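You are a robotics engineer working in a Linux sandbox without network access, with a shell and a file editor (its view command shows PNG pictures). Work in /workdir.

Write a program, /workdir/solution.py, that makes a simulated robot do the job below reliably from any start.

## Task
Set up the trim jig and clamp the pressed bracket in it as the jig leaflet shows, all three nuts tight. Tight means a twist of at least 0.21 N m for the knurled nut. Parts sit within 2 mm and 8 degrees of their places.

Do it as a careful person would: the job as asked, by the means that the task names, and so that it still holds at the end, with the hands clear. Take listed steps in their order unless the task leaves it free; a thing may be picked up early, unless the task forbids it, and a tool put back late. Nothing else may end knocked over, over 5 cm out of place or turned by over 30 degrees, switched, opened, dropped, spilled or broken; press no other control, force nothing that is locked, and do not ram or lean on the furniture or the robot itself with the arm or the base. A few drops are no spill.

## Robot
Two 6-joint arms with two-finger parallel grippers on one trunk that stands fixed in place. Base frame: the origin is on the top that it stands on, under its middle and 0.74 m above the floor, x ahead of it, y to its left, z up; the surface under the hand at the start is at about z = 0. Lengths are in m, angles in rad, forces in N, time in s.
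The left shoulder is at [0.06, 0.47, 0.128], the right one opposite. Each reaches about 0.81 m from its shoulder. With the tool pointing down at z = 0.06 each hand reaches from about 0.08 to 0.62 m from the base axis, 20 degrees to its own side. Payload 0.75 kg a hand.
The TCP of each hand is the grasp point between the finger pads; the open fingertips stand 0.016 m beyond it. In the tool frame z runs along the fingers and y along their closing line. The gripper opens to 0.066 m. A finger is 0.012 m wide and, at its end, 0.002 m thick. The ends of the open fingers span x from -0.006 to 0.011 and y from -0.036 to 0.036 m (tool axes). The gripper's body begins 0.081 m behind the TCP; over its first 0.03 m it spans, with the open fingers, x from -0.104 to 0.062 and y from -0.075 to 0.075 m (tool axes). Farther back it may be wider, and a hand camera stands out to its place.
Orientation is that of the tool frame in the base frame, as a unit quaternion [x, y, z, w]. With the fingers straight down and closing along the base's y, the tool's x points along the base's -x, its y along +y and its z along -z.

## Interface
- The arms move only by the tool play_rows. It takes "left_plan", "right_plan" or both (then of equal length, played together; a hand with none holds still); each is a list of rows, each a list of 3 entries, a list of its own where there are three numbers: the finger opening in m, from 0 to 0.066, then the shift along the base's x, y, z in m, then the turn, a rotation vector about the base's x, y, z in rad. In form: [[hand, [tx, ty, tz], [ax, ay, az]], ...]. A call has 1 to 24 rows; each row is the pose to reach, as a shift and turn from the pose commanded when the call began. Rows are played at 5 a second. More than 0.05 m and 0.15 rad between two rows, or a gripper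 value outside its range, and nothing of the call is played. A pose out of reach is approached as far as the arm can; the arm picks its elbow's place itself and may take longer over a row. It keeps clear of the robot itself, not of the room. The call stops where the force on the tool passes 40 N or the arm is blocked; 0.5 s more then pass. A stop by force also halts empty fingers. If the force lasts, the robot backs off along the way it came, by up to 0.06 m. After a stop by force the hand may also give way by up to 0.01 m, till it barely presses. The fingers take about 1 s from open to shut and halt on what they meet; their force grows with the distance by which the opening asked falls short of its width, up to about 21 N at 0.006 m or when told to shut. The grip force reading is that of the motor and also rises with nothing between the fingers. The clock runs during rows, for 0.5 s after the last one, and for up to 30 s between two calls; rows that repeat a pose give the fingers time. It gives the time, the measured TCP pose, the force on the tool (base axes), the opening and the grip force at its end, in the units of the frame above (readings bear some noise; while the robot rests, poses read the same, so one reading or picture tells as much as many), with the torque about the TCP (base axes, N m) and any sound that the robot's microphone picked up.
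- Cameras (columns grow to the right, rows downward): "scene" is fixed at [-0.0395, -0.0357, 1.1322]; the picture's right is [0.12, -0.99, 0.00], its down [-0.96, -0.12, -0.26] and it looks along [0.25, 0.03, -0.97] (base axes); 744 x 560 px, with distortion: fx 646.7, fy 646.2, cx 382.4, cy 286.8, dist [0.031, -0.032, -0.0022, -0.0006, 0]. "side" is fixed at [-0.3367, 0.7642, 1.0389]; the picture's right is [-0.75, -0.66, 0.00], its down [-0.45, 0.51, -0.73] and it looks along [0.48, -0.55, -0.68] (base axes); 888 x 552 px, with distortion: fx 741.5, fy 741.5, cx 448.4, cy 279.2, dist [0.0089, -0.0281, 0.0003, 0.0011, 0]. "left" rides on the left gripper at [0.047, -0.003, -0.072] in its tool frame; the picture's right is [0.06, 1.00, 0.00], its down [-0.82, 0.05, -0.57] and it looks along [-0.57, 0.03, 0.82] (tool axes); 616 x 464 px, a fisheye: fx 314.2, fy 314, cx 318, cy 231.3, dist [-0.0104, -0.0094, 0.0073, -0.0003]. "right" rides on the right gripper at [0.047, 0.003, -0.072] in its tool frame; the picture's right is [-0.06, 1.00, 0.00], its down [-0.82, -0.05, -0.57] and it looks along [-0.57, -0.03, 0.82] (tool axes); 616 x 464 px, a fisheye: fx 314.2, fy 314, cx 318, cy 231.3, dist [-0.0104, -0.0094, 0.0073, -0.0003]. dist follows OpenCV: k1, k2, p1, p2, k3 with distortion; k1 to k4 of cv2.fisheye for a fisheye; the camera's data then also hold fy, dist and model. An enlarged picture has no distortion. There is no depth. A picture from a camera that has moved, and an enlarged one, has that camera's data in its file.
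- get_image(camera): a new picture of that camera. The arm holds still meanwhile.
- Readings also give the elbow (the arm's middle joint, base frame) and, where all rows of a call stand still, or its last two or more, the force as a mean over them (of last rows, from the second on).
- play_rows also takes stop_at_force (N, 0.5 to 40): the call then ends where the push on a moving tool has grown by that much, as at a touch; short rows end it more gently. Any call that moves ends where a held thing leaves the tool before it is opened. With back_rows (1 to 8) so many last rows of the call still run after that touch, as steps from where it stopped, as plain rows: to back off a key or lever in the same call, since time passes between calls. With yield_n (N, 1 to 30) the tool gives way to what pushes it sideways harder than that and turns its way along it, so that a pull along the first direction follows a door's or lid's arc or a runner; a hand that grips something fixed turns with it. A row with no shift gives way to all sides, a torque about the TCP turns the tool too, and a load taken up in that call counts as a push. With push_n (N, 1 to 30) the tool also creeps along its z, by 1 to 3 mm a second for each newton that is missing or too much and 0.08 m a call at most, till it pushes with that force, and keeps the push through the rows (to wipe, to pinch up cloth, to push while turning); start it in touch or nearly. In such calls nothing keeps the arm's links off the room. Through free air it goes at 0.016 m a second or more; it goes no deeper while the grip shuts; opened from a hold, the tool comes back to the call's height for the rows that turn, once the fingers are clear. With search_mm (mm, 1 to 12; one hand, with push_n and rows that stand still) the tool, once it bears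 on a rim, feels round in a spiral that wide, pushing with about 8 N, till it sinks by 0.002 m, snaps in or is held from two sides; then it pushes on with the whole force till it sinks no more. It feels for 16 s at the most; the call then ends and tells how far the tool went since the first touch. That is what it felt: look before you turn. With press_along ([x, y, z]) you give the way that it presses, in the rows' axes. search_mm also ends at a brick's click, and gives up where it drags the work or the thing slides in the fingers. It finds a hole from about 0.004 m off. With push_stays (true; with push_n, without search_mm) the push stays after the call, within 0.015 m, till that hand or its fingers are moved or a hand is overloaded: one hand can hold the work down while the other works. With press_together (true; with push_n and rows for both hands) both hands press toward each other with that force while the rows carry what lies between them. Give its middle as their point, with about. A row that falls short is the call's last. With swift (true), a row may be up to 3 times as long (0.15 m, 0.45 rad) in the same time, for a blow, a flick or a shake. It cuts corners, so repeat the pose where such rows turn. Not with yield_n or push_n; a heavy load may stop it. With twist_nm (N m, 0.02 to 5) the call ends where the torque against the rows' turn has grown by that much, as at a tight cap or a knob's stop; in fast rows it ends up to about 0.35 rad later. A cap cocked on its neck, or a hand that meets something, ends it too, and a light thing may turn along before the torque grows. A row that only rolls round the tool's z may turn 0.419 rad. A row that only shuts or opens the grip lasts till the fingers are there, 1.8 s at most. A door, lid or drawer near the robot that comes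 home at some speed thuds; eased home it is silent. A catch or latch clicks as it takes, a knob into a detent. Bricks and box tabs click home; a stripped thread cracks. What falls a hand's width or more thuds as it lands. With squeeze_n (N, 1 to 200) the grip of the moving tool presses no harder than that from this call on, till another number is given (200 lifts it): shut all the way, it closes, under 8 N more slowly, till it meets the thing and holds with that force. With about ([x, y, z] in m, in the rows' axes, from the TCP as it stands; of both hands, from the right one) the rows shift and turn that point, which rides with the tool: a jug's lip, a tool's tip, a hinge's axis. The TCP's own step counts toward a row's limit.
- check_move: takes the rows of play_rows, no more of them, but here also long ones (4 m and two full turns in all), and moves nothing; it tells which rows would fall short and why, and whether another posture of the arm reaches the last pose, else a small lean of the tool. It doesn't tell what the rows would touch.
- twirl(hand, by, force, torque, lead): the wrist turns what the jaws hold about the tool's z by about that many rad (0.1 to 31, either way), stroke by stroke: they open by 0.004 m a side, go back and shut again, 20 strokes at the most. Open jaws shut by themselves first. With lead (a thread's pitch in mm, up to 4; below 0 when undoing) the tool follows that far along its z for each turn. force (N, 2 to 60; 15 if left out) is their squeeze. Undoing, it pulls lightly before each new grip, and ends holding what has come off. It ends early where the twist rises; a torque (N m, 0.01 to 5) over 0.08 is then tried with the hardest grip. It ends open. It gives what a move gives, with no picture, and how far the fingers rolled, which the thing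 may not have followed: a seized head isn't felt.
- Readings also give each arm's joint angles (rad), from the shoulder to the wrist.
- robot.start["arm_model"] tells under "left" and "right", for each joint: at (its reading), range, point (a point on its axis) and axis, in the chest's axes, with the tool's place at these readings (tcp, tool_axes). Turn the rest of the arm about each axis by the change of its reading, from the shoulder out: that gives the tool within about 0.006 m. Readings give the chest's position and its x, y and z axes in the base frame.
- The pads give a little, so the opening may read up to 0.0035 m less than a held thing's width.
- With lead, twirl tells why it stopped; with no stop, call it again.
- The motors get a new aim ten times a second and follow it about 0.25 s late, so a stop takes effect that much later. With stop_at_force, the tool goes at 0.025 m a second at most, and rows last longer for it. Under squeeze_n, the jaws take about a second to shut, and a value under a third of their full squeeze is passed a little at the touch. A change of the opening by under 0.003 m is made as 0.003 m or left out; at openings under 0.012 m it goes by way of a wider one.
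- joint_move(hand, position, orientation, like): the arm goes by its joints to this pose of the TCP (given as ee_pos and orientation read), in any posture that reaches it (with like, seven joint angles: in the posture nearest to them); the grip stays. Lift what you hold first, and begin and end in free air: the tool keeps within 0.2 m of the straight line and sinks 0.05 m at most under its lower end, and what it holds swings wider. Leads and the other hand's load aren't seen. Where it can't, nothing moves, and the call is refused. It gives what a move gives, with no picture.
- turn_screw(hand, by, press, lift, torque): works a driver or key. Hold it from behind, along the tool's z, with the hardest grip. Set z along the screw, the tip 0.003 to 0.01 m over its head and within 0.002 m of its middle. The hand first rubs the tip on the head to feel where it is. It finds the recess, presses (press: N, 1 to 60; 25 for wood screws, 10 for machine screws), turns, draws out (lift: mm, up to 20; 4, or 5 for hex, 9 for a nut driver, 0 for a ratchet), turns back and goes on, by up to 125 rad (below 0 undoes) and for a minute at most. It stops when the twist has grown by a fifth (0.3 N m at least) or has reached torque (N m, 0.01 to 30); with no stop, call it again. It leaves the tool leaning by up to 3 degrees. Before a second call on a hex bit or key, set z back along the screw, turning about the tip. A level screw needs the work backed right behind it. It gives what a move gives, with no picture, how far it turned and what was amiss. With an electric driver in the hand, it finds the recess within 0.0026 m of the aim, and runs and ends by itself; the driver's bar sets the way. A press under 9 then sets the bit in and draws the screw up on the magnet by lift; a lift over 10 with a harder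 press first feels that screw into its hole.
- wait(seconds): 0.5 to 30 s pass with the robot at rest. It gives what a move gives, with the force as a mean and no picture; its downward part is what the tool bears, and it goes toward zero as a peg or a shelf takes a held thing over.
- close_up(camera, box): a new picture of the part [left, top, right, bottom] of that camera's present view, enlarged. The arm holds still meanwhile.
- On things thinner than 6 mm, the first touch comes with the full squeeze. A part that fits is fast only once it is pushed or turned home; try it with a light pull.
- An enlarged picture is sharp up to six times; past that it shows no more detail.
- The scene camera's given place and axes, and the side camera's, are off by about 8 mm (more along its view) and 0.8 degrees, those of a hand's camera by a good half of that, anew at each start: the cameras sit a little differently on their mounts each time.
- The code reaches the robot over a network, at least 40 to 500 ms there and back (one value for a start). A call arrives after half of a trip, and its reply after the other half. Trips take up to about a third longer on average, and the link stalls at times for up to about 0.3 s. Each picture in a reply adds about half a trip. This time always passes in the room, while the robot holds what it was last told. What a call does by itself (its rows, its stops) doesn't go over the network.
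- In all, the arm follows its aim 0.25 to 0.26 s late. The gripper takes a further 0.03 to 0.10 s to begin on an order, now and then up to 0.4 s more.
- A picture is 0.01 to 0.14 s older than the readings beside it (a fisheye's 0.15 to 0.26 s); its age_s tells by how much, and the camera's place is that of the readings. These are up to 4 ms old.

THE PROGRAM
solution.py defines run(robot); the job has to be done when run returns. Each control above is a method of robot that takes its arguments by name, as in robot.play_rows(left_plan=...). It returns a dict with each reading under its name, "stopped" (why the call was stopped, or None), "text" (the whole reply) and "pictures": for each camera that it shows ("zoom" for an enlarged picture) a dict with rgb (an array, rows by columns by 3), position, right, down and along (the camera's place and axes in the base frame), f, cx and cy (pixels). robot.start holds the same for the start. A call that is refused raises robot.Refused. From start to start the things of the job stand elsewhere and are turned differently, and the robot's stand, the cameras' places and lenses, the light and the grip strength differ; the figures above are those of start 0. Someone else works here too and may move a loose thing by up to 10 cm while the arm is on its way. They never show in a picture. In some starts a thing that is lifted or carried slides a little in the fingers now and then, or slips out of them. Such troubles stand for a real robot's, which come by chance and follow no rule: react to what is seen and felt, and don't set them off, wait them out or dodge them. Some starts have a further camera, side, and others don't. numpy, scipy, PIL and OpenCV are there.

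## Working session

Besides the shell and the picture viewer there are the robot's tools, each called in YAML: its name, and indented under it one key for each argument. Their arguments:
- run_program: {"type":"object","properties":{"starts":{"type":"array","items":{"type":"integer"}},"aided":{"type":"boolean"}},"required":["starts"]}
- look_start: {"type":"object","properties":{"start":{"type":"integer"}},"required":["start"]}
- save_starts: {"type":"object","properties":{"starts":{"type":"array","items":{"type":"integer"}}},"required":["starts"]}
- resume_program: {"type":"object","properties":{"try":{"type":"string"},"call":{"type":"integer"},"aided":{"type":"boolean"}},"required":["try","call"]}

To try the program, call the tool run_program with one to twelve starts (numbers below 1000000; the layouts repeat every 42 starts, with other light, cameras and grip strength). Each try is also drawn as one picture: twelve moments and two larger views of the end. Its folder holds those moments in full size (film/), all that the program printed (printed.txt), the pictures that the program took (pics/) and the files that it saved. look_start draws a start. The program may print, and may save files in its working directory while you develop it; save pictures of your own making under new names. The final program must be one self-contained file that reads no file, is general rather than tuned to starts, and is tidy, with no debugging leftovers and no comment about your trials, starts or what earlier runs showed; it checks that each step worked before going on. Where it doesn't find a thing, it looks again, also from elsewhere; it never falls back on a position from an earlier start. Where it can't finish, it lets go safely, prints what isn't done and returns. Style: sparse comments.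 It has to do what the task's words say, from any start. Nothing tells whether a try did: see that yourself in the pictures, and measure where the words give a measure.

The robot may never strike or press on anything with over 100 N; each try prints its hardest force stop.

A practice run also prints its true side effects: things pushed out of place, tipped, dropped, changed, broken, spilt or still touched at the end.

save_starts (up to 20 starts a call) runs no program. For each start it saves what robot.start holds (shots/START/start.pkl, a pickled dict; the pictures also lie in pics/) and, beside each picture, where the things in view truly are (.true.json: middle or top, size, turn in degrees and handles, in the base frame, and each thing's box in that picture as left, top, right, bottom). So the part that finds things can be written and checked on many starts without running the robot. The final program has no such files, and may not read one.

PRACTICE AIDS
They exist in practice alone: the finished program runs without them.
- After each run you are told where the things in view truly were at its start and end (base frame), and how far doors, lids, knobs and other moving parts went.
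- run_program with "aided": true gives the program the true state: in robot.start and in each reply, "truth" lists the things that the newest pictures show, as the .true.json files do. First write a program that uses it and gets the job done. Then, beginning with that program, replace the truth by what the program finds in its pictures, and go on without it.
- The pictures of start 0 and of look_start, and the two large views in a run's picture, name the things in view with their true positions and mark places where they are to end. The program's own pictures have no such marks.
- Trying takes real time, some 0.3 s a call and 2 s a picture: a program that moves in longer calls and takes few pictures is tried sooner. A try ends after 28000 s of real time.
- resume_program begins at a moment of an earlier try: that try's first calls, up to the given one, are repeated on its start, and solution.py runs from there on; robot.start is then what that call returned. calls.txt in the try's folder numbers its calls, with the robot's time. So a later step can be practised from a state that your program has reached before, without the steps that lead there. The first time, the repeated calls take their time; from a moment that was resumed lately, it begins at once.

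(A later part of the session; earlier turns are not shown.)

```bash
cd /workdir && cat src/20_view.py src/25_fit.py src/30_calib.py src/35_colour.py
```

```text
# ---------------------------------------------------------------- pictures

def given_pose(picture):
    return pose(picture['position'], np.column_stack([picture[k] for k in ('right', 'down', 'along')]))


class View:
    """A picture with its camera's pose. For a hand's camera the pose follows the arm's calibration."""

    def __init__(self, picture, arm=None):
        self.rgb, self.arm = picture['rgb'], arm
        self.size = np.array(self.rgb.shape[1::-1])
        self.f = np.array([picture['f'], picture.get('fy', picture['f'])])
        self.centre = np.array([picture['cx'], picture['cy']])
        self.model, self.dist = picture.get('model'), picture.get('dist')
        self.T = given_pose(picture)
        self.cache = {}
        if arm:
            self.reading, self.width = arm.plain_ik(self.T @ inv(arm.nominal_mount))[0], arm.width
            self.update()

    def update(self):
        self.tool = self.arm.fk(self.reading + self.arm.offsets)
        self.T = self.tool @ self.arm.mount

    @property
    def eye(self):
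        return self.T[:3, 3]

    def project(self, P, T=None):
        T = self.T if T is None else T
        C = (np.asarray(P) - T[:3, 3]) @ T[:3, :3]
        if self.model == 'fisheye':
            r = np.maximum(np.hypot(C[..., 0], C[..., 1]), 1e-9)
            a = np.minimum(np.arctan2(r, C[..., 2]), 1.5)
            k, s = self.dist, a * a
            xy = C[..., :2] * (a * (1 + s * (k[0] + s * (k[1] + s * (k[2] + s * k[3])))) / r)[..., None]
        else:
            xy = C[..., :2] / np.maximum(C[..., 2:], 1e-4)
            if self.model:
                k1, k2, p1, p2, k3 = self.dist
                x, y, s = xy[..., 0], xy[..., 1], np.minimum((xy ** 2).sum(-1), 1.2)
                g = 1 + s * (k1 + s * (k2 + s * k3))
                xy = np.stack([x * g + 2 * p1 * x * y + p2 * (s + 2 * x * x),
                               y * g + 2 * p2 * x * y + p1 * (s + 2 * y * y)], -1)
        return xy * self.f + self.centre

    def rays(self, uv):
        uv = np.asarray(uv, float).reshape(-1, 1, 2)
        K = np.array([[self.f[0], 0, self.centre[0]], [0, self.f[1], self.centre[1]], [0, 0, 1]])
        undistort = cv2.fisheye.undistortPoints if self.model == 'fisheye' else cv2.undistortPoints
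        xy = undistort(uv, K, np.array(self.dist, float) if self.model else None).reshape(-1, 2)
        return unit(np.c_[xy, np.ones(len(xy))]) @ self.T[:3, :3].T

    def inside(self, uv, margin=2):
        ok = ((uv >= margin) & (uv <= self.size - 1 - margin)).all(-1)
        if self.model == 'fisheye':
            ok &= np.linalg.norm((uv - self.centre) / self.f, axis=-1) < 1.02
        return ok

    def scale(self, p):
        """Pixels per metre at point p."""
        return self.f[0] / np.linalg.norm(p - self.eye)

    def grey(self):
        return cv2.GaussianBlur(self.rgb.astype(np.float32).mean(2), (0, 0), 0.6)

    def smooth(self):
        if 'smooth' not in self.cache:
            self.cache['smooth'] = np.log(cv2.GaussianBlur(self.rgb.astype(np.float32), (0, 0), 0.8) + 25)
        return self.cache['smooth']

    def grain(self):
        """The usual step between near pixels where there is no edge."""
        if 'grain' not in self.cache:
            image = self.smooth()[::3]
            steps = np.linalg.norm(image[:, 2:] - image[:, :-2], axis=2)
            self.cache['grain'] = max(float(np.median(steps[steps > 0])), 0.006)
        return self.cache['grain']


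def sample(image, uv):
    """Bilinear samples of an image at pixel places of shape (n, m, 2)."""
    uv = np.asarray(uv, np.float32)
    return cv2.remap(image, uv[..., 0], uv[..., 1], cv2.INTER_LINEAR, borderMode=cv2.BORDER_REPLICATE)


def disc(n):
    return cv2.getStructuringElement(cv2.MORPH_ELLIPSE, (int(n) | 1, int(n) | 1))


def plan_view(view, image, low, high, z, cell):
    """The image as seen from above on the level z; rows run along x, columns along y."""
    xs, ys = (np.arange(a, b, cell) for a, b in zip(low, high))
    P = np.stack(np.broadcast_arrays(xs[:, None], ys[None], z), -1)
    uv = view.project(P)
    return sample(image, uv), view.inside(uv)


def best_match(score, points, low, cell, yaws):
    """The place and yaw at which the given plane points collect the highest mean score."""
    pad = int(np.linalg.norm(points[:, :2], axis=1).max() / cell) + 2
    padded = np.pad(score, pad)
    best = (-np.inf, None)
    for yaw in yaws:
        total = np.zeros_like(score)
        for i, j in np.round(points @ spin(2, yaw)[:2].T / cell).astype(int) + pad:
            total += padded[i:i + score.shape[0], j:j + score.shape[1]]
        at = np.unravel_index(total.argmax(), total.shape)
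        if total[at] / len(points) > best[0]:
            best = total[at] / len(points), flat(*(np.array(low) + np.array(at) * cell), yaw)
    return best
# ---------------------------------------------------------------- fitting shapes to pictures

FINGER = np.array([(-85, -30, 33, 6, 28), (-45, -25, 29, 6, 28), (-20, -16, 18, 2.5, 17),
                   (0, -6, 13, 0, 7.5), (16, 0, 9.5, 0, 2.2)]) * MM


def in_fingers(P, width, margin):
    """Whether points in the tool frame lie in a finger. FINGER rows: z, x from, x to, inner and outer face."""
    x0, x1, y0, y1 = (np.interp(P[..., 2], FINGER[:, 0], column) for column in FINGER.T[1:])
    y = np.abs(P[..., 1]) - width / 2
    return ((P[..., 0] > x0 - margin) & (P[..., 0] < x1 + margin) & (y > y0 - margin / 3) & (y < y1 + margin)
            & (P[..., 2] < FINGER[-1, 0] + margin))


def visible(view, P, things):
    """Whether the view sees the points past its own fingers and past the things (shape, pose)."""
    way = unit(view.eye - P)
    seen = view.inside(view.project(P), 4)
    if view.arm:
        out = np.minimum(np.arange(0.02, 0.125, 0.003), np.linalg.norm(view.eye - P, axis=1)[:, None])
        seen &= ~in_fingers(apply(inv(view.tool), view.eye - out[..., None] * way[:, None]), view.width, 1.5 * MM).any(1)
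    steps = np.r_[0.7, 1.4, 2.2, 3.2, 4.5, np.arange(6, 30, 2.0), np.arange(30, 110, 4.0)] * MM
    for shape, T in things:
        d = apply(T, shape.middle) - P
        near = seen & (np.linalg.norm(np.cross(d, way), axis=1) < shape.radius) & ((d * way).sum(1) > -shape.radius)
        if near.any():
            rays = P[near, None] + steps[:, None] * way[near, None]
            seen[near] = shape.distance(apply(inv(T), rays), 0.0).min(1) > -0.12 * MM
    return seen


class Probes:
    """Short lines across a shape's edges in one view, with the edge strength found along each."""

    def __init__(self, view, shape, T, reach, others=()):
        edges = shape.edges(apply(inv(T), view.eye))
        world = moved(T, edges)
        along = view.project(world[:, :3] + 0.5 * MM * world[:, 3:]) - view.project(world[:, :3])
        self.scale = view.f[0] / np.linalg.norm(world[:, :3] - view.eye, axis=1)
        keep = np.linalg.norm(along, axis=1) > 0.12 * MM * self.scale
        keep[keep] = visible(view, world[keep, :3], [(shape, T), *others])
        self.view, self.points, self.scale = view, edges[keep, :3], self.scale[keep]
        self.count = len(self.points)
        if not self.count:
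            return
        along = unit(along[keep])
        self.uv, self.normal = view.project(world[keep, :3]), along[:, ::-1] * (1, -1)
        n = int(np.clip(reach * np.median(self.scale), 4, 60))
        self.offsets = np.arange(-n, n + 1.0)
        lines = self.uv[:, None] + np.arange(-n - 1, n + 2)[:, None] * self.normal[:, None]
        length = np.clip(0.3 * MM * self.scale, 0.7, 3)[:, None, None]
        colour = sum(sample(view.smooth(), lines + k * length * along[:, None]) for k in (-1, 0, 1)) / 3
        step = np.linalg.norm(colour[:, 2:] - colour[:, :-2], axis=2) * view.inside(lines[:, 1:-1])
        ridge = np.maximum(step - grey_opening(step, (1, 9)) - view.grain(), 0)
        crest = step / np.maximum(grey_dilation(step, (1, 5)), 1e-6)
        self.strength = ridge / (ridge + 3 * view.grain()) * crest ** 4

    def across(self, T):
        return ((self.view.project(apply(T, self.points)) - self.uv) * self.normal).sum(1)

    def pull(self, T, blur):
        """Where the edges lie near the present ones, how sure that is, and the blur in pixels."""
        sigma = np.maximum(blur * self.scale, 0.8)
        gap = self.offsets - self.across(T)[:, None]
        chance = self.strength * np.exp(-0.5 * (gap / sigma[:, None]) ** 2)
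        total = chance.sum(1)
        return (chance * gap).sum(1) / np.maximum(total, 1e-9), total / (total + 0.5), sigma

    def support(self, T):
        gap = np.abs(self.offsets - self.across(T)[:, None])
        return (self.strength * (gap < np.maximum(0.25 * MM * self.scale, 1.0)[:, None])).max(1)


def fit(shape, T, views, doubt, others=(), axes=np.eye(3), blur=None):
    """Refines a pose to the edges in the views, and tells the share of edges that it then finds.

    doubt holds the spread of the given pose: shifts along the axes and turns about them."""
    doubt = np.array(doubt, float)
    middle = apply(T, shape.middle)
    blur = blur or max(doubt[:3].max(), 0.5 * MM)

    def posed(x):
        return pose(middle + axes @ x[:3], turn(axes @ x[3:])) @ pose(-middle) @ T

    x = np.zeros(6)
    for last in (False, False, False, True):
        probes = [p for p in (Probes(view, shape, posed(x), 2.5 * blur, others) for view in views) if p.count]
        if not probes:
            return T, 0.0
        slopes = [np.stack([p.across(posed(x + d)) for d in np.eye(6) * 1e-5], 1) / 1e-5 for p in probes]
        for _ in range(4):
            H, g = np.diag(doubt ** -2.0), -x / doubt ** 2
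            for p, J in zip(probes, slopes):
                gap, sure, sigma = p.pull(posed(x), blur)
                weight = sure / sigma ** 2 / 4
                H, g = H + J.T @ (J * weight[:, None]), g + J.T @ (gap * weight)
            x = x + 1.3 * np.linalg.solve(H, g)
            blur = 0.15 * MM if last else max(blur * 0.8, 0.15 * MM)
    return posed(x), np.concatenate([p.support(posed(x)) for p in probes]).mean()


def support(shape, T, views, others=()):
    probes = [p for p in (Probes(view, shape, T, MM, others) for view in views) if p.count]
    return np.concatenate([p.support(T) for p in probes]).mean() if probes else 0.0
# ---------------------------------------------------------------- calibration

def hole_map(view, low, high, z, cell=1.5 * MM):
    """How much each place on the level z looks like the middle of a dark hole."""
    grey, seen = plan_view(view, np.log(view.grey() + 4), low, high, z, cell)
    core = cv2.GaussianBlur(grey, (0, 0), 2.5 * MM / cell)
    ring = disc(26 * MM / cell).astype(np.float32)
    ring[cv2.distanceTransform(np.pad(ring, 1).astype(np.uint8), cv2.DIST_L2, 3)[1:-1, 1:-1] > 1.5] = 0
    darkest = cv2.erode(cv2.GaussianBlur(grey, (0, 0), 1.0), ring.astype(np.uint8))
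    return cv2.GaussianBlur(np.clip(darkest - core, 0, 0.4) * seen / 0.4, (0, 0), 1.5 * MM / cell)


def find_plate(view):
    low, high, cell = (0.05, -0.55), (0.65, 0.4), 2 * MM
    return best_match(hole_map(view, low, high, PLATE_TOP, cell).astype(np.float32), PLATE_HOLES, low, cell,
                      np.radians(np.arange(-30, 30.1, 1.5)))


def dark_spots(view, size):
    """Middles of the dark, round spots of about the given size in pixels."""
    grey = view.grey()
    around = cv2.morphologyEx(grey, cv2.MORPH_CLOSE, disc(2 * size))
    n, labels, stats, middles = cv2.connectedComponentsWithStats((grey < 0.68 * around).astype(np.uint8))
    spots = []
    for i in np.flatnonzero((stats[:, 4] > max(12, 0.08 * size ** 2)) & (stats[:, 4] < 2 * size ** 2)):
        x, y, w, h, area = stats[i]
        spread = np.linalg.eigvalsh(np.cov(np.nonzero(labels[y:y + h, x:x + w] == i)))
        if area > 0.95 * 4 * np.pi * np.sqrt(max(spread.prod(), 0)) and spread[1] < 4 * spread[0]:
            spots.append(middles[i])
    spots = np.reshape(spots, (-1, 2))
    return spots[view.inside(spots, size * 0.7)]


def match_holes(view, holes, doubt):
    """Pairs holes with dark spots in a view whose direction is off by up to doubt (rad)."""
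    spots = dark_spots(view, min(14 * MM * view.f[0] / abs(view.eye[2] - PLATE_TOP), 60))
    best = (0, np.zeros(0, int), np.zeros((0, 2)))
    if len(spots) < 5:
        return best[1:]
    seen, known = view.rays(spots), unit(holes - view.eye)
    spacing = 0.048 * view.scale(holes.mean(0))
    tried = []
    for j, i in zip(*np.nonzero(seen @ known.T > np.cos(doubt))):
        w = np.cross(seen[j], known[i]) @ view.T[:3, :3]
        if any(np.linalg.norm(w - old) < 0.015 for old in tried):
            continue
        tried.append(w)
        x = np.r_[0, 0, 0, w]
        for reach in (0.25 * spacing, 0.15 * spacing, 0.08 * spacing, 2.0, 1.0):
            uv = view.project(holes, view.T @ twist(x))
            gaps = np.linalg.norm(uv[:, None] - spots, axis=2)
            found = np.flatnonzero(gaps.min(1) < reach)
            if len(found) < 5:
                break
            paired = spots[gaps.argmin(1)[found]]
            J = np.stack([(view.project(holes[found], view.T @ twist(x + d)) - uv[found]).ravel() / 1e-5
                          for d in np.eye(6) * 1e-5], 1)
            x = x + np.linalg.solve(J.T @ J + np.diag([300] * 3 + [10] * 3), J.T @ (paired - uv[found]).ravel())
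        else:
            score = len(found) - np.linalg.norm(x[:3]) / 0.02 - np.linalg.norm(x[3:]) / 0.08
            if score > best[0]:
                best = score, found, paired
    return best[1:]


class Calibration:
    """Fits joint offsets, camera mounts, the arms' feet and the plate's place to the holes that the hands see."""

    def __init__(self, arms, plate):
        self.arms, self.plate, self.sightings = arms, plate, []
        self.prior = np.r_[plate[:2, 3], yaw_of(plate), np.zeros(17 * len(arms))]
        one_arm = [0.025, 0.006, 0.007, 0.06, 0.025, 0.06] + [0.005] * 3 + [0.006] * 3 + [0.004, 0.004, 0.002, 0.007, 0.007]
        self.spread = np.r_[0.015, 0.015, 0.02, one_arm * len(arms)]
        self.x = self.prior.copy()

    def use(self, x):
        self.plate = flat(*x[:3])
        for arm, values in zip(self.arms, x[3:].reshape(-1, 17)):
            arm.offsets, arm.mount_error = values[:6].copy(), values[6:12].copy()
            foot = pose(arm.base * (1, 1, 0))
            arm.stand = foot @ twist(np.r_[values[12:], 0]) @ inv(foot)
        for view, _, _ in self.sightings:
            view.update()

    def misses(self):
        return [view.project(apply(self.plate, holes)) - spots for view, holes, spots in self.sightings]

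    def add(self, view, doubt):
        found, spots = match_holes(view, apply(self.plate, PLATE_HOLES), doubt)
        if len(found) < 7:
            return False
        self.sightings.append((view, PLATE_HOLES[found], spots))
        before = self.x
        self.fit()
        if max(np.median(np.linalg.norm(m, axis=1)) for m in self.misses()) > 1.5:
            self.sightings.pop()
            self.x = before
            self.use(before)
            view.update()
            return False
        return True

    def fit(self):
        def residuals(x):
            self.use(x)
            misses = np.concatenate(self.misses()).ravel() / 0.5
            return np.r_[misses / (1 + misses ** 2 / 4) ** 0.25, (x - self.prior) / self.spread]

        self.x = least_squares(residuals, self.x, x_scale=self.spread, max_nfev=15, ftol=1e-4).x
        self.use(self.x)
# ---------------------------------------------------------------- colours

def ramp(x, low, high):
    return np.clip((x - low) / (high - low), 0, 1)


def tones(view):
    """Brightness, redness and blueness of each pixel, as logarithms."""
    L = np.log(cv2.GaussianBlur(view.rgb.astype(np.float32), (0, 0), 0.8) + 8)
    return np.dstack([L.mean(2), L[..., 0] - L[..., 1], L[..., 2] - L[..., 1]])


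def free_pixels(view):
    """1 where the picture shows neither the hand's own fingers nor the lens's rim."""
    if 'free' not in view.cache:
        uv = np.stack(np.meshgrid(*(np.arange(3, n, 6.0) for n in view.size)), -1)
        free = visible(view, view.eye + 0.2 * view.rays(uv), []).reshape(uv.shape[:2]).astype(np.uint8)
        view.cache['free'] = cv2.resize(cv2.erode(free, disc(3)), tuple(view.size.tolist())).astype(np.float32)
    return view.cache['free']


def learn_tints(arm, views, plate):
    """Notes how the grey plate and the wooden table look to this hand's camera."""
    grid = np.stack(np.meshgrid(np.linspace(-1, 1, 12), np.linspace(-1, 1, 12), 1.0), -1).reshape(-1, 3)
    on_plate = apply(plate, grid * (0.1, 0.13, PLATE_TOP))
    on_table = grid * (0.25, 0.14, 0) + (0.36, 0.42 * arm.side, 0)
    arm.tints = []
    for P in (on_plate, on_table):
        seen = [sample(tones(v), v.project(P[ok])[None])[0] for v in views if (ok := visible(v, P, [])).any()]
        arm.tints.append(np.vstack(seen))
    grey, wood = arm.tints
    arm.tints = np.median(grey, 0), np.median(wood[wood[:, 2] < np.percentile(wood[:, 2], 40)], 0)


def colour_map(view, colour):
    """How much each pixel has this colour, from -1 to 1; 0 where it cannot be told."""
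    if colour not in view.cache:
        grey, wood = view.arm.tints
        light, red, blue = np.moveaxis(tones(view) - grey * np.float32((0, 1, 1)), -1, 0)
        wooden = blue / (wood - grey)[2]
        reddish, bluish = ramp(red + 0.4 * blue, 0.22, 0.42), ramp(blue - red, 0.08, 0.28)
        if colour == 'red':
            chance = reddish
        elif colour == 'blue':
            chance = bluish
        elif colour == 'brass':
            chance = np.maximum(ramp(wooden, 1.15, 1.5) * (1 - reddish), ramp(wood[0] - light, -0.35, -0.5) / 2)
        elif colour == 'wood':
            chance = ramp(wooden, 0.35, 0.6) * ramp(wooden, 1.5, 1.2) * (1 - reddish)
        elif colour == 'grey':
            chance = ramp(wooden, 0.6, 0.35) * (1 - reddish) * (1 - bluish)
        else:
            size = int(min(0.04 * view.f[0] / view.eye[2], 400))
            around = cv2.morphologyEx(np.ascontiguousarray(light), cv2.MORPH_CLOSE, np.ones((size, size), np.uint8))
            chance = ramp(around - light - 0.55 * np.maximum(wooden, 0), 0.15, 0.42) * (1 - reddish) * (1 - bluish)
        view.cache[colour] = ((2 * chance - 1) * free_pixels(view)).astype(np.float32)
    return view.cache[colour]
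```

```bash
cd /workdir && cat src/45_find.py src/60_cell.py
```

```text
# ---------------------------------------------------------------- finding things

TABLE_LOW, TABLE_HIGH = np.array([-0.04, -0.86]), np.array([0.68, 0.54])
PATCH_CELL = 1.5 * MM


def level_grid(low, high, z, cell):
    xs, ys = (np.arange(a, b, cell) for a, b in zip(low, high))
    return np.stack(np.broadcast_arrays(xs[:, None], ys[None], z), -1)


def pooled(views, P, values):
    """The mean over the views of values(view, pixels) at a grid of points; near, steep views count most."""
    total, weights = 0, np.full(P.shape[:2], 0.05, np.float32)
    for view in views:
        d = P - view.eye
        distance = np.linalg.norm(d, axis=2)
        near = distance < 0.5
        if not near.any():
            continue
        uv = view.project(P).astype(np.float32)
        weight = (sample(free_pixels(view), uv) > 0.99) * view.inside(uv) * ramp(distance, 0.5, 0.3) * d[..., 2] ** 2 / distance ** 2
        weight = weight.astype(np.float32)
        total, weights = total + values(view, uv) * weight[..., None], weights + weight
    return total / weights[..., None], weights


def peaks(score, floor, apart):
    """Index pairs of the local maxima above a floor, best first."""
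    found = np.argwhere((score >= grey_dilation(score, (apart, apart))) & (score > floor))
    return found[np.argsort(-score[tuple(found.T)])]


def coloured_spots(views, world, colours, low, high):
    """For each colour, the places at which most views see it."""
    cell, levels = 4 * MM, np.array([11, 19, 27, 35, 43, 55]) * MM
    stacks = {view: np.dstack([cv2.GaussianBlur(colour_map(view, c), (0, 0), 1.5) for c in colours]) for view in views}
    votes = []
    for z in levels:
        P = level_grid(low, high, z, cell)
        vote, weight = pooled(views, P, lambda view, uv: np.atleast_3d(sample(stacks[view], uv)))
        vote[(world.gaps(P) < 6 * MM) | (weight < 0.5)] = -1
        votes.append(np.atleast_3d(cv2.GaussianBlur(vote, (0, 0), 1.0)))
    votes = np.array(votes)
    return {colour: [np.r_[low + cell * ij, levels[votes[:, ij[0], ij[1], k].argmax()]]
                     for ij in peaks(votes[..., k].max(0), -0.25, 5)[:12]] for k, colour in enumerate(colours)}


def nearest_views(views, p, count, things=()):
    """The views that see the place best."""
    around = p + np.vstack([np.eye(3), -np.eye(3)[:2]]) * 0.012
    worth = [np.sqrt(view.scale(p)) * visible(view, around, things).mean() ** 2
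             if view.inside(view.project(p), 8) and np.linalg.norm(p - view.eye) < 0.5 else 0 for view in views]
    return [views[i] for i in np.argsort(worth)[::-1][:count] if worth[i] > 0.3 * max(worth)]


@cache
def silhouette(kind, degrees):
    """The kind's silhouette when its axis leans by that much from the line of sight, toward the columns."""
    half = int(kind.shape.radius * 1.2 / PATCH_CELL) + 1
    uv = ((kind.body - kind.centre) @ spin(1, np.radians(degrees)).T)[:, :2] / PATCH_CELL + half
    fine = np.zeros((3 * (2 * half + 1),) * 2, np.uint8)
    fine[tuple(np.round(uv[:, ::-1] * 3 + 1).astype(int).T)] = 1
    fine = cv2.morphologyEx(fine, cv2.MORPH_CLOSE, disc(5))
    return cv2.resize(fine.astype(np.float32), (2 * half + 1,) * 2, interpolation=cv2.INTER_AREA)


def directions():
    rings = [(0, 1), (15, 6), (30, 12), (45, 18), (60, 20), (75, 24), (90, 24), (108, 20), (126, 16), (145, 10), (180, 1)]
    return np.array([spin(2, 2 * np.pi * k / n) @ spin(1, np.radians(tilt)) @ Z for tilt, n in rings for k in range(n)])


def silhouette_poses(kind, p, views, things):
    """For each direction of a round part's axis, its best pose near p and the share of its colour found there."""
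    size, slack = silhouette(kind, 0).shape[0], 12
    line = (np.arange(size + 2 * slack) - size // 2 - slack) * PATCH_CELL
    shifts = np.stack(np.meshgrid(*[np.arange(-5, 6) * 2 * MM] * 3), -1).reshape(-1, 3)
    axes = directions()
    scores, areas = np.zeros((len(axes), len(shifts))), np.zeros(len(axes))
    for view in views:
        R = frame_along(p - view.eye)
        P = p + line[None, :, None] * R[:, 0] + line[:, None, None] * R[:, 1]
        before = P[::3, ::3] - R[:, 2] * 0.008
        seen = (visible(view, before.reshape(-1, 3), things) | (before[..., 2].ravel() < 0)).reshape(before.shape[:2])
        seen = cv2.resize(seen.astype(np.float32), P.shape[:2])
        patch = sample(colour_map(view, kind.colour), view.project(P))
        patch = np.where(patch > 0, patch, patch * (0.3 + 0.7 * seen)) * view.inside(view.project(P))
        places = (shifts @ R[:, :2] / PATCH_CELL + slack)[None]
        for i, (x, y, z) in enumerate(axes @ R):
            upright = silhouette(kind, int(np.round(np.degrees(np.arccos(np.clip(z, -1, 1))) / 6) * 6))
            turned = cv2.warpAffine(upright, cv2.getRotationMatrix2D((size // 2,) * 2, -np.degrees(np.arctan2(y, x)), 1),
                                    (size, size))
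            scores[i] += sample(cv2.matchTemplate(patch.astype(np.float32), turned, cv2.TM_CCORR), places)[0]
            areas[i] += upright.sum()
    R = np.array([frame_along(axis) for axis in axes])
    return pose(p + shifts[scores.argmax(1)] - R @ kind.centre, R), scores.max(1) / len(views), scores.max(1) / areas


def edge_field(views, low, high, z, cell):
    """Strength and direction (as a doubled angle) of the edges that the views agree on at the level z."""
    def doubled(view, uv):
        image = sample(view.smooth(), uv)
        gx, gy = (cv2.Sobel(image, cv2.CV_32F, *order, scale=0.25) for order in ((0, 1), (1, 0)))
        power = (gx * gx + gy * gy).sum(2) + 0.01
        return np.dstack([(gy * gy - gx * gx).sum(2) / power, -2 * (gx * gy).sum(2) / power])

    return cv2.GaussianBlur(pooled(views, level_grid(low, high, z, cell), doubled)[0].astype(np.float32), (0, 0), 0.8)


def level_poses(shape, views, low, high, z, yaws, count, cell=2 * MM):
    """The likeliest poses of a shape that lies level on the height z, by the edges that show from above."""
    edges = shape.edges(Z)
    edges = edges[(np.abs(edges[:, 5]) < 0.1) & (edges[:, 2] > 2 * MM)]
    edges = edges[shape.distance(edges[:, None, :3] + np.arange(1, 30, 2)[:, None] * MM * Z).min(1) > -0.2 * MM]
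    groups = np.round(edges[:, 2] / (8 * MM))
    layers = [edges[groups == g] for g in np.unique(groups)]
    fields = [edge_field(views, low, high, z + layer[:, 2].mean(), cell) for layer in layers]
    half = int(np.linalg.norm(edges[:, :2], axis=1).max() / cell) + 2
    scores = np.zeros((len(yaws),) + fields[0].shape[:2], np.float32)
    for score, yaw in zip(scores, yaws):
        for layer, field in zip(layers, fields):
            x, y, _, dx, dy, _ = moved(flat(0, 0, yaw), layer).T
            for k, part in enumerate((dx * dx - dy * dy, 2 * dx * dy)):
                kernel = np.zeros((2 * half + 1,) * 2, np.float32)
                np.add.at(kernel, (np.round(x / cell).astype(int) + half, np.round(y / cell).astype(int) + half), part)
                score += cv2.filter2D(field[..., k], -1, kernel / len(edges), borderType=cv2.BORDER_CONSTANT)
    return [flat(*(low + cell * ij), yaws[scores[:, ij[0], ij[1]].argmax()], z)
            for ij in peaks(scores.max(0), 0.05, 7)[:count]]


def best_fit(shape, guesses, views, doubt, things=()):
    """The best of the fits from several guesses, and its support."""
    fits = [fit(shape, T, nearest_views(views, apply(T, shape.middle), 6), doubt, things) for T in guesses]
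    return max(fits, key=lambda f: f[1], default=(None, 0.0))


def levelled(kind, T, world):
    """The pose with the part exactly upright or lying on its support, if it nearly is."""
    tilt = np.degrees(angle(T[:3, 2], Z))
    lying = kind.round and kind is not WASHERS and abs(tilt - 90) < 7
    if not (lying or min(tilt, 180 - tilt) < (9 if kind.colour != 'grey' else 2)):
        return T
    R = frame_along(T[:3, 2] * ((1, 1, 0) if lying else Z), T[:3, 0])
    level = pose(apply(T, kind.centre) - R @ kind.centre, R)
    P = apply(level, kind.skin)
    rises = np.arange(-5, 5, 0.25) * MM
    gaps = world.gaps(P + rises[:, None, None] * Z)
    beside = gaps[-1] < 2 * MM
    free = gaps[:, ~beside].min(1, initial=1) > 0
    return shifted(level, (rises[free.argmax()] - 0.1 * MM) * Z) if free[-1] and not free[0] else T


def astray(kind, T, world):
    """By how much the part would float or sink in."""
    return max(abs(world.gaps(apply(T, kind.skin)).min()) - 1.5 * MM, 0)


def recognise(kinds, p, views, world):
    """Which of the round kinds lies at p and how: (merit, kind, pose). A merit over 1 is a sure find."""
    things = world.things()
    views = nearest_views(views, p, 7, things)
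    if len(views) < 2:
        return 0.0, None, None
    trials = {kind: silhouette_poses(kind, p, views, things) for kind in kinds}
    most = max(evidence.max() for _, evidence, _ in trials.values())
    found = [(0.0, None, None)]
    for kind, (poses, evidence, share) in trials.items():
        gap = np.array([world.gaps(apply(T, kind.skin)).min() for T in poses])
        promise = evidence / max(most, 1e-9) - 20 * np.maximum(np.abs(gap) - 3 * MM, 0)
        promise[0] += 0.1
        chosen = []
        for i in np.argsort(-promise):
            if promise[i] < max(promise.max() - 0.15, 0.6) or share[i] < 0.15 or len(chosen) == 5:
                break
            if any(angle(poses[i, :3, 2], poses[j, :3, 2]) < 0.6 for j in chosen):
                continue
            chosen.append(i)
            lean = 0.03 if i == 0 else 0.2
            T, found_edges = fit(kind.shape, poses[i], views[:5], [2 * MM] * 3 + [lean] * 3, things)
            T = levelled(kind, T, world)
            found.append((found_edges + 0.5 * evidence[i] / most + 0.3 * min(share[i], 0.7) - 40 * astray(kind, T, world)
                          + 0.04 * (T[2, 2] > 0.9999), kind, T))
            if i == 0 and found[-1][0] > 1.25:
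                break
    return max(found, key=lambda f: f[0])


def find_round_parts(kinds, views, world, low, high):
    """Pegs and nuts, as (merit, kind, pose)."""
    colours = sorted({kind.colour for kind in kinds})
    found = []
    for colour, spots in coloured_spots(views, world, colours, low, high).items():
        alike = [kind for kind in ORDER if kind.colour == colour]
        for p in spots:
            if not any(kind.shape.distance(apply(inv(T), p[None]))[0] < 4 * MM for merit, kind, T in found if merit > 1):
                found += [f for f in [recognise(alike, p, views, world)] if f[1]]
    return found


def find_fixtures(views, world):
    """Adds the rack, the leaflet and the tray with its parts, and notes where the table ends."""
    plate, sliding = world.plate, [2 * MM, 2 * MM, 1e-4, 1e-4, 1e-4, 0.02]
    x, y = plate[:2, 3]
    low, high = np.array([0.08, TABLE_LOW[1]]), np.array([TABLE_HIGH[0], y - 0.1])
    yaws = yaw_of(plate) + np.radians(np.arange(-30, 31, 3))
    world.fixtures[LEAFLET] = plate @ at(180, 0)
    for shape, corners in ((RACK, ((x - 0.2, y + 0.13), (x + 0.2, y + 0.45))), (FULL_TRAY, (low, high))):
        T, found_edges = best_fit(shape, level_poses(shape, views, *np.array(corners), 0, yaws, 2), views, sliding)
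        if found_edges > 0.3:
            world.fixtures[TRAY if shape is FULL_TRAY else shape] = T
    if TRAY in world.fixtures:
        world.parts += [Part(STRAPS if shape is STRAP else WASHERS, world.fixtures[TRAY] @ T) for shape, T in TRAY_PLACES]
    P = level_grid((0.25, -1.0), (0.55, y - 0.3), 0.0, 5 * MM)
    wood, weight = pooled(views, P, lambda view, uv: sample(colour_map(view, 'wood'), uv)[..., None])
    table = ((wood[..., 0] > 0.3) & (weight > 0.2)).mean(0) > 0.3
    world.right_wall = min(P[0, np.convolve(table, np.ones(3), 'same').argmax() - 1, 1], -0.58)


def find_flat_parts(kind, views, world, low, high):
    """Brackets, straps or washers that lie about level on the table or on something, as (merit, kind, pose)."""
    things, found = world.things(), []
    yaws = np.radians([0] if kind.round else np.arange(0, 180, 2.5) if kind is BRACKETS else np.arange(0, 360, 6))
    for z in np.array([0, 19, 38] if kind is BRACKETS else [0, 4, 15, 19, 41, 51, 67]) * MM:
        for T in level_poses(kind.shape, views, low, high, z, yaws, 3):
            if abs(world.gaps(apply(T, kind.skin)).min()) < 5 * MM:
                T, found_edges = best_fit(kind.shape, [T], views, [2 * MM] * 3 + [3 * MM / kind.shape.radius] * 3, things)
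                T = levelled(kind, right_way_round(T, views) if kind is BRACKETS else T, world)
                found.append((0.65 + found_edges - 40 * astray(kind, T, world), kind, T))
    return found


def find_parts(kinds, views, world, low=TABLE_LOW, high=TABLE_HIGH):
    """Parts of these kinds that the world does not know yet, as (merit, kind, pose), best first."""
    low, high = np.maximum(low, TABLE_LOW), np.minimum(high, TABLE_HIGH)
    coloured = [kind for kind in kinds if kind.colour != 'grey']
    found = find_round_parts(coloured, views, world, low, high) if coloured else []
    found += [f for kind in kinds if kind not in coloured for f in find_flat_parts(kind, views, world, low, high)]
    return sorted(found, key=lambda f: -f[0])


def right_way_round(T, views):
    """Of the bracket's two half turns, the one at which its pin holes are seen."""
    near = [view for view in views if view.scale(T[:3, 3]) > 700]
    return max((T, T @ flat(0, 0, np.pi)), key=lambda S: support(PIN_HOLES, S, near))
# ---------------------------------------------------------------- the robot at its table

# Offset from the plate's middle (x, y toward the arm's side, z), then the tool's yaw, pitch and roll.
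CALIBRATION_POSES = [(0, 0.10, 0.22, 0, 0, 0), (0, 0.10, 0.16, -1.2, 0, 0), (0, 0.06, 0.14, 1.2, 0, 0),
                     (0, 0.06, 0.14, 2.6, 0, 0), (-0.04, 0, 0.135, 0, -0.5, 0), (0, 0.10, 0.135, 0, 0, 0.5),
                     (-0.03, 0.12, 0.135, -0.5, 0, -0.5), (0, 0.14, 0.18, 0.5, 0.2, 0), (0, 0.04, 0.18, -0.6, -0.3, 0.3)]
# Bearing from the shoulder toward the table's middle, distance, the tool's yaw and its backward lean.
SURVEY_POSES = [(44, 0.42, 90, 15), (62, 0.42, 90, 15), (80, 0.42, 90, 15), (60, 0.25, 0, 25), (25, 0.39, 0, 22),
                (5, 0.39, 0, 22), (15, 0.24, 0, 25), (8, 0.30, -90, 15), (33, 0.30, -90, 15), (58, 0.30, -90, 15),
                (83, 0.30, -90, 15)]


class Cell:
    """Moves the arms about and takes pictures with them."""

    def __init__(self, robot):
        self.robot = robot
        self.arms = [Arm(robot, 'left'), Arm(robot, 'right')]
        self.world = World(self.arms)
        self.busy = None

    @staticmethod
    def home(arm):
        return arm.ik(pose(arm.base * (1, 1, 0) + (0.22, 0, 0.25), DOWN))[0]

    def travel(self, arm, q, opening=None, held=None, load=None):
        if self.busy not in (None, arm):
            other, self.busy = self.busy, None
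            self.travel(other, self.home(other))
        self.busy = arm
        path = route(self.world, arm, arm.q, q, max(arm.opening, opening or 0), held, load=load)
        if path is None:
            raise Trouble('no free way for the %s arm' % arm.name)
        stopped = arm.follow(path, opening, rest=4)
        if stopped:
            raise Trouble('the %s arm was stopped: %s' % (arm.name, stopped))

    def look(self, arm):
        view = View(self.robot.get_image(camera=arm.name)['pictures'][arm.name], arm)
        arm.reading = view.reading
        return view

    def zoom(self, arm, points, margin=15):
        """An enlarged picture of these points."""
        lens = View(self.robot.start['pictures'][arm.name])
        uv = lens.project(np.reshape(points, (-1, 3)), arm.tool @ arm.mount)
        half = int(np.clip(np.ptp(uv, axis=0).max() / 2 + margin, 50, lens.size[1] / 2 - 1))
        u, v = np.clip((uv.min(0) + uv.max(0)) / 2, half, lens.size - half).astype(int).tolist()
        reply = self.robot.close_up(camera=arm.name, box=[u - half, v - half, u + half, v + half])
        view = View(reply['pictures']['zoom'], arm)
        arm.reading = view.reading
        return view

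    def look_around(self, p, distance=0.2):
        """Pictures of a place from several sides."""
        views = []
        for arm in sorted(self.arms, key=lambda arm: np.linalg.norm(arm.base - p)):
            bearing = np.arctan2(*(p - arm.base)[1::-1])
            for side in (-2.3, -0.8, 0.8, 2.3):
                options = [view_poses(arm, p, distance + extra, steepness, bearing + side * np.array([1, 0.8, 0.6]))
                           for extra in (0, 0.05) for steepness in (1.05, 1.3, 0.8, 1.5)]
                q, margin = arm.ik(np.concatenate(options))
                for option in q[margin > 0]:
                    if self.world.room(arm, option, OPEN)[0] > 0.015 and route(self.world, arm, arm.q, option, OPEN):
                        self.travel(arm, option, OPEN)
                        views.append(self.look(arm))
                        break
            if len(views) >= 3:
                break
        return views

    def regain(self, arm):
        """After a mishap: lifts the hand into free air and sets its commanded pose anew."""
        q = raised(arm, arm.q, 0.05 if arm.tool[2, 3] < 0.12 else 0)
        if q is not None:
            arm.follow([q])
            with suppress(self.robot.Refused):
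                arm.sync(q)

    def calibrate(self):
        for arm in self.arms:
            arm.sync(self.home(arm))
        score, plate = find_plate(View(self.robot.get_image(camera='scene')['pictures']['scene']))
        calibration, views = Calibration(self.arms, plate), []
        self.world.fixtures = {PLATE: plate, LEAFLET: plate @ at(180, 0)}
        for arm in self.arms:
            used = 0
            for dx, dy, z, yaw, pitch, roll in CALIBRATION_POSES:
                p = calibration.plate[:3, 3] + (dx, dy * arm.side, z)
                A = spin(2, np.arctan2(*(p - arm.base)[1::-1]))
                R = A @ spin(0, roll) @ spin(1, pitch) @ spin(2, yaw * arm.side) @ DOWN
                q, margin = arm.ik(pose(p - np.arange(0, 0.2, 0.01)[:, None] * A[:, 0], R))
                self.travel(arm, q[(margin > 0).argmax()])
                views.append(self.look(arm))
                used += calibration.add(views[-1], 0.2 if used < 2 else 0.1)
                if used == 7:
                    break
            if used < 4:
                raise Trouble('the %s camera does not find the plate' % arm.name)
            views += self.survey(arm)
        self.world.fixtures[PLATE] = calibration.plate
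        for view in views:
            view.update()
        for arm in self.arms:
            learn_tints(arm, [view for view in views if view.arm is arm], self.world.plate)
        return views

    def survey(self, arm, height=0.22):
        views = []
        for bearing, distance, yaw, lean in SURVEY_POSES:
            A = spin(2, np.radians(-arm.side * bearing))
            R = A @ spin(2, np.radians(-arm.side * yaw)) @ spin(1, np.radians(lean)) @ DOWN
            q, margin = arm.ik(pose(arm.base * (1, 1, 0) + A[:, 0] * distance + height * Z, R))
            if margin > 0 and self.world.room(arm, q, OPEN)[0] > 0.015:
                self.travel(arm, q, OPEN)
                views.append(self.look(arm))
        return views
```

```bash
cd /workdir && cat dev/devlog.py dev/main.py dev/build.py dev/ck.py dev/m20.py; ls dev data; cat runs/032_start1/log.txt | head -80
```

```text
import pickle, time
class Spy:
    def __init__(s,robot): s._r=robot; s.start=robot.start; s.Refused=robot.Refused; s.n=0; s.truth=robot.start.get('truth')
    def __getattr__(s,k):
        f=getattr(s._r,k)
        def g(**a):
            r=f(**a); s.n+=1
            if r.get('truth'): s.truth=r['truth']
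            if 'clock' in r: s.clock=r['clock']
            return r
        return g
def dump_views(views,name,**extra):
    out=[]
    for v in views:
        d={k:x for k,x in v.__dict__.items() if k not in('arm','cache','rgb')}
        d['png']=cv2.imencode('.png',v.rgb)[1]; d['hand']=v.arm.name if v.arm else None; out.append(d)
    pickle.dump(dict(views=out,**extra),open(name,'wb'))
np.set_printoptions(precision=2,suppress=True,linewidth=170)
class _P(pickle.Pickler):
    def persistent_id(s,o):
        if isinstance(o,Spy): return ('robot',)
        if isinstance(o,type) and globals().get(o.__name__) is o and o.__module__==Spy.__module__: return ('cls',o.__name__)
        if isinstance(o,np.ndarray) and o.dtype==np.uint8 and o.ndim==3 and o.size>200000:
            return ('img',cv2.imencode('.png',o)[1].tobytes())
        if type(o).__name__=="Kind" : return ("kind",o.name)
        if isinstance(o,Shape): return ("cls",[k for k,x in globals().items() if x is o][0])
        return None
def save_state(name,o):
    with open(name,'wb') as f: _P(f,4).dump(o)
def load_state(name,robot):
    class U(pickle.Unpickler):
        def persistent_load(s,p):
            if p[0]=='img': return cv2.imdecode(np.frombuffer(p[1],np.uint8),1)
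            if p[0]=='kind': return KINDS[p[1]]
            return robot if p[0]=='robot' else globals()[p[1]]
    return U(open(name,'rb')).load()
KINDS={k.name:k for k in ORDER}
NOTE=dict(n=0,robot=None,ims=[])
def draw_fit(v,shape,T,size=360):
    k=size/v.size.max(); im=cv2.resize(np.ascontiguousarray(v.rgb[:,:,::-1]),None,fx=k,fy=k,interpolation=cv2.INTER_AREA)
    p=Probes(v,shape,T,0.001,())
    if p.count:
        for uv,s in zip(p.uv,p.support(T)): cv2.circle(im,tuple((((uv+0.5)*k-0.5)*16).astype(int)),10,(0,255,0) if s>0.3 else (255,0,255),-1,cv2.LINE_AA,4)
    return im
def note(what,*a):
    n=NOTE['robot'].n if NOTE['robot'] else 0
    if a and isinstance(a[0],View):
        im=draw_fit(*a[:3]); cv2.putText(im,'%d %s'%(n,what),(2,12),0,0.45,(0,255,255)); cv2.imwrite('n%04d_%s.jpg'%(n,what),im); a=a[3:]
    print(n,what,*[np.round(x,2) if not isinstance(x,str) else x for x in a],flush=True,file=NOTE.setdefault('f',None) or NOTE.update(f=open('log.txt','w')) or NOTE['f'])
import traceback
def desc(s):
    T=s.tool; R=T[:3,:3]
    return '%s(%.0f,%.0f,%.0f t%.0f o%.0f)'%(s.arm.name[0],*(T[:3,3]*1e3),np.degrees(np.arccos(-R[2,2])),s.opening*1e3)
_run=run; _Job=Job
def print(*a,**k):
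    import builtins
    if 'file' in k: return builtins.print(*a,**k)
    note('PRINT',*map(str,a))
    if str(a[0]).startswith(('Not done','The bracket','Stopping','CRASH')): builtins.print(*a)
class Job(_Job):
    def __init__(s,robot): _Job.__init__(s,robot); NOTE['job']=s
    def install(s,kind):
        note('== install',kind.name,time.process_time())
        if kind is RESTS: save_state('w0.pkl',(s.arms,s.world))
        _Job.install(s,kind)
    def recover(s,t):
        note('TEXT',' | '.join(l for l in s.busy.reply['text'].split('\n') if not l.startswith(('left_','right_','chest','clock','right joints','left joints')))[:300])
        save_state('t%d.pkl'%s.robot.n,(s.arms,s.world)); _Job.recover(s,t)
def run(robot):
    robot=Spy(robot); NOTE['robot']=robot
    try: _run(robot)
    except Exception: print('CRASH',traceback.format_exc()[-700:])
    j=NOTE['job']; save_state('ck.pkl',(j.arms,j.world)); note('END',time.process_time())
import sys,glob,os
os.chdir('/workdir')
parts=sorted(glob.glob('src/*.py'))
src='\n\n'.join(open(f).read().rstrip('\n')+'\n' for f in parts)
open('dev/lib.py','w').write(src+open('dev/kinds.py').read())
for f in sys.argv[1:]: src+='\n\n'+open(f).read()
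open('solution.py','w').write(src)
compile(src,'solution.py','exec'); print(len(src.splitlines()),'lines')
from lib import *
import lib, pickle
np.set_printoptions(precision=2,suppress=True,linewidth=170)
def load(name):
    class U(pickle.Unpickler):
        def persistent_load(s,p):
            if p[0]=='img': return cv2.imdecode(np.frombuffer(p[1],np.uint8),1)
            if p[0]=='kind': return lib.KINDS[p[1]]
            return None if p[0]=='robot' else getattr(lib,p[1])
    return U(open(name,'rb')).load()
def bgr(v): return np.ascontiguousarray(v.rgb[:,:,::-1])
def planimg(v,z,low,high,cell,grid=0.05,gain=1):
    im,ok=plan_view(v,v.rgb,low,high,z,cell); im=np.ascontiguousarray(np.clip(im[::-1,::-1,::-1]*float(gain),0,255).astype(np.uint8)); H,W=im.shape[:2]
    for x in np.arange(np.ceil(low[0]/grid),high[0]/grid)*grid:
        r=int(round(H-1-(x-low[0])/cell)); im[r,::4]=(0,255,255); cv2.putText(im,'%.0f'%(x*1e3),(0,r-2),0,0.35,(0,255,255))
    for y in np.arange(np.ceil(low[1]/grid),high[1]/grid)*grid:
        c=int(round(W-1-(y-low[1])/cell)); im[::4,c]=(0,255,255); cv2.putText(im,'%.0f'%(y*1e3),(c+2,10),0,0.35,(0,255,255))
    return im
import json,glob
def from_pic(f,arm,width=0.066):
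    d=json.load(open(f[:-4]+'.json')); d['rgb']=np.ascontiguousarray(cv2.imread(f)[:,:,::-1])
    if arm: arm.width=width
    return View(d,arm)
def draw(v,items,others=(),k=1.0,crop=None,im=None):
    im=bgr(v) if im is None else im
    if k!=1: im=cv2.resize(im,None,fx=k,fy=k,interpolation=cv2.INTER_CUBIC)
    for shape,T in items:
        p=Probes(v,shape,T,0.001,others)
        if not p.count: continue
        for uv,n,s in zip(p.uv,p.normal,p.support(T)):
            c=((uv+0.5)*k-0.5)*16; t=n[::-1]*(1,-1)*24
            cv2.line(im,tuple((c-t).astype(int)),tuple((c+t).astype(int)),(0,255,0) if s>0.3 else (255,0,255),1,cv2.LINE_AA,4)
    if crop is not None:
        u=(v.project(crop[0])*k).astype(int); h=crop[1]; im=np.pad(im,((h,h),(h,h),(0,0))); u=np.clip(u,0,np.array(im.shape[1::-1])-2*h); im=im[u[1]:u[1]+2*h,u[0]:u[0]+2*h].copy()
    return im
from mont import mont
def frame_plan(v,T,z,low,high,cell,grid=10):
    xs,ys=(np.arange(a,b,cell) for a,b in zip(low,high))
    P=np.stack(np.broadcast_arrays(xs[None],ys[::-1,None],z),-1)*1e-3
    im=np.ascontiguousarray(sample(v.rgb,v.project(apply(T,P)))[:,:,::-1]); H,W=im.shape[:2]
    for x in np.arange(np.ceil(low[0]/grid),high[0]/grid)*grid:
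        c=min(int(round((x-low[0])/cell)),W-1); im[::4,c]=(0,255,255); cv2.putText(im,'%.0f'%x,(c+2,H-3),0,0.35,(0,255,255))
    for y in np.arange(np.ceil(low[1]/grid),high[1]/grid)*grid:
        r=max(H-1-int(round((y-low[1])/cell)),0); im[r,::4]=(0,255,255); cv2.putText(im,'%.0f'%y,(2,r-2),0,0.35,(0,255,255))
    return im
from ck import *
import time,sys
def desc(s):
    T=s.tool; R=T[:3,:3]
    return '%s(%.0f,%.0f,%.0f t%.0f o%.0f)'%(s.arm.name[0],*(T[:3,3]*1e3),np.degrees(np.arccos(-R[2,2])),s.opening*1e3)
for s in map(int,sys.argv[1:]):
    arms,W=load(f'../data/w{s}.pkl'); print('== start',s,W.plate[:2,3]*1e3,np.degrees(yaw_of(W.plate)).round())
    t0=time.process_time()
    for kind in ORDER:
        for _ in kind.seats:
            t=time.process_time()
            todo=[p for p in W.parts if p.kind is kind and p.seat is None]
            res=[(plan(W,arms,p,seats_for(W,p)),p) for p in todo]
            res=[r for r in res if r[0][1]]
            if not res: res=[(plan(W,arms,p,seats_for(W,p),stopovers(W,p)),p) for p in todo]
            res=[r for r in res if r[0][1]]
            if not res:
                print(kind.name,'NO PLAN',[(p.middle*1e3).round() for p in todo]); p=todo[0]; g=seats_for(W,p)[0]; p.T,p.seat=g.T,g.seat; continue
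            (cost,steps),p=min(res,key=lambda r:r[0][0])
            print('%-12s tilt%4.0f cost %.2f %.1fs'%(kind.name,np.degrees(angle(p.T[:3,2],Z)),cost,time.process_time()-t),' ; '.join(desc(a)+'>'+desc(b) for a,b in steps))
            p.T,p.seat=steps[-1][1].place.T,steps[-1][1].place.seat
    print('cpu',time.process_time()-t0)
data:
s0.pkl
s1.pkl
s19.pkl
s2.pkl
s20.pkl
s24.pkl
s3.pkl
s31.pkl
s37.pkl
s5.pkl
s8.pkl
selfcol.pkl
w0.pkl
w1.pkl
w19.pkl
w2.pkl
w20.pkl
w24.pkl
w3.pkl
w31.pkl
w37.pkl
w5.pkl
w8.pkl

dev:
build.py
cal6.pkl
calfit.py
calfit2.py
calfit3.py
calfit4.py
camlib.py
ck.py
devlog.py
fr.py
k2.py
kin.py
kinds.py
lib.py
m1.py
m10.py
m11.py
m12.py
m13.py
m14.py
m15.py
m16.py
m17.py
m18.py
m19.py
m2.py
m20.py
m21.py
m22.py
m23.py
m3.py
m4.py
m5.py
m6.py
m7.py
m8.py
m9.py
main.py
mont.py
o1.txt
o2.txt
plot.py
pnp0.py
t1.py
t2.py
truth.py
up1.py
vload.py
x0.py
x1.py
x2.py
x3.py
x4.py
x5.py
x6.py
x7.py
77 find bracket 1.25 [ 413.05 -509.04   14.65] 0.0
77 find rest button 1.52 [ 78.34 243.5   15.98] 0.0
77 find rest button 1.49 [350.4  401.91  16.03] 0.0
77 find rest button 1.45 [488.43 315.67  16.09] 0.0
77 find locating pin 1.43 [177.59 366.33  23.05] 0.0
77 find guide post 1.4 [420.5  338.83  36.08] 0.0
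77 find nut 1.4 [187.76 -92.27   8.56] 0.0
77 find nut 1.39 [ 179.72 -262.31    8.62] 0.0
77 find guide post 1.38 [474.61  84.07  36.12] 0.0
77 find locating pin 1.32 [90.92 21.97 23.03] 0.0
77 find heel post 1.3 [223.97 396.91  20.05] 0.0
77 find heel post 1.28 [170.74 195.85  19.91] 0.0
77 find heel post 1.28 [221.56 300.94  19.98] 0.0
77 find nut 1.17 [ 463.03 -172.22   15.23] 53.1
85 find nut 1.29 [ 464.43 -172.21   12.7 ] 52.65
85 == install rest button 50.94
85 -- rest button l(83,244,35 t0 o37) l(307,45,41 t0 o37)
89 relocate 0.73 [0.54 0.08 0.32] 0.04
90 landed [ 0.96  1.54 -3.24  1.02 -0.92 -1.  ] None
92 gripped [ 0.52  0.05  0.47 -7.98  1.13  6.68] 20.7
95 held 0.79 [0.31 0.32 2.76] [ 0.24  0.34 -0.  ]
95 fixture 0.77 [ 0.38  0.25 -0.18]
97 settled [ 0.5   0.21  1.    2.89  2.9  -2.44]
98 entered [  0.25  -0.58   6.51 -10.16  -2.29  -7.04]
99 pushed [ 0.42 -0.31 -0.66  1.18 -2.88 -7.46]
102 relocate 0.74 [-0.04  0.47  0.3 ] 0.02
102 -- rest button l(357,402,34 t15 o37) l(360,-49,39 t15 o37)
104 relocate 0.86 [0.12 0.45 0.93] 0.05
105 landed [ 0.62 -0.48 -0.7   0.8  -4.86 -3.05] None
106 gripped [ 0.88 -0.47 -0.26  0.5  -6.82 -2.96] 20.7
110 held 0.81 [-0.26  0.33  0.02] [0.58 0.05 0.16]
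110 fixture 0.71 [ 0.21 -0.51  0.52]
113 settled [-0.09  1.1  -0.5   2.68 -4.87  3.04]
114 entered [  1.15  -0.82   9.37 -17.39 -12.16   7.26]
115 pushed [ 0.71 -0.72 -0.14  1.01  6.74  5.37]
118 relocate 0.78 [-0.04 -0.11  0.47] 0.15
118 -- rest button l(496,323,30 t40 o37) l(305,-137,36 t40 o37)
121 relocate 0.89 [-0.43  0.46  0.83] 0.04
122 landed [ 0.82 -0.42 -2.95 -5.34  3.53  1.33] None
124 gripped [ 0.32 -0.38  2.44 -3.56  6.21 -0.83] 20.7
127 held 0.85 [-0.11  0.34 -0.11] [ 0.38 -0.05  0.31]
127 fixture 0.85 [-0.27  0.07 -0.43]
128 settled [-0.99 -0.79 -0.61  0.04  0.74 -2.63]
129 entered [ 0.08 -0.47  7.17 -9.78 -4.71 -3.58]
130 pushed [-0.58  0.4  -0.9   3.8  -2.57  0.07]
133 relocate 0.78 [-0.11 -0.05  0.57] 0.16
133 == install locating pin 54.16
133 -- locating pin l(88,19,35 t0 o37) l(362,46,41 t0 o37)
136 relocate 0.61 [-0.02 -0.3   0.86] 0.07
137 landed [-0.3   0.92  0.5  -1.91 -0.38 -3.01] None
138 gripped [-0.19  1.06  1.   -0.44  2.55 -3.04] 20.7
141 held 0.81 [ 0.01  0.33 -0.33] [ 0.86 -0.31  0.  ]
141 fixture 0.7 [-0.23 -0.22 -0.16]
142 settled [ 0.22  0.42 -0.31 -5.59 -0.92  0.5 ]
143 entered [ -0.01  -0.29   8.25 -18.72  -4.78  -0.41]
144 pushed [-0.08  0.17 -1.25  7.51  8.07 -1.89]
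147 relocate 0.74 [-0.16 -0.25  0.84] 0.28
147 -- heel post l(228,396,37 t0 o37) l(323,207,44 t0 o37)
150 relocate 0.76 [0.6  0.63 0.4 ] 0.12
151 landed [-1.39  0.75 -1.42  4.61  1.09  0.49] None
153 gripped [  0.62  -0.07   0.42  -4.61 -10.63  -2.04] 20.4
157 held 0.83 [-0.38  0.37  0.42] [-0.04 -0.26 -0.  ]
157 fixture 0.93 [ 0.   -0.68  0.39]
159 settled [ 0.69  0.48  0.54 -2.69  0.34 -1.38]
160 entered [  2.05   0.06   6.46 -16.39 -12.67   0.89]
161 pushed [ 0.85  0.48  0.52  3.2  -0.8   2.23]
164 relocate 0.77 [-0.49 -1.33  0.43] 0.23
164 -- heel post l(226,301,36 t0 o37) l(377,153,44 t0 o37)
167 relocate 0.75 [0.3  0.34 0.55] 0.11
168 landed [-0.25 -1.55 -2.06 -2.97  1.78 -4.07] None
170 gripped [ 0.33  0.39  1.03 -1.21  3.24  8.18] 20.4
174 held 0.81 [-0.22  0.37  0.46] [-0.21 -0.18  0.  ]
174 fixture 0.88 [-1.35 -0.4   0.24]
175 settled [ 0.44  0.92 -1.58 -0.16  3.33  3.8 ]
176 entered [  2.61  -1.58   7.19 -17.81 -17.12   3.33]
177 pushed [ 1.21 -0.6   0.06 -0.93 -1.07 -0.82]
180 relocate 0.74 [-2.32 -0.07  0.47] 0.24
180 -- nut r(465,-172,26 t13 o42) r(120,-133,17 t40 o42)
185 relocate 0.72 [0.34 0.07 0.87] 1.05
186 landed [ 0.64  1.47 -1.59  4.37  3.12 -0.4 ] None
```

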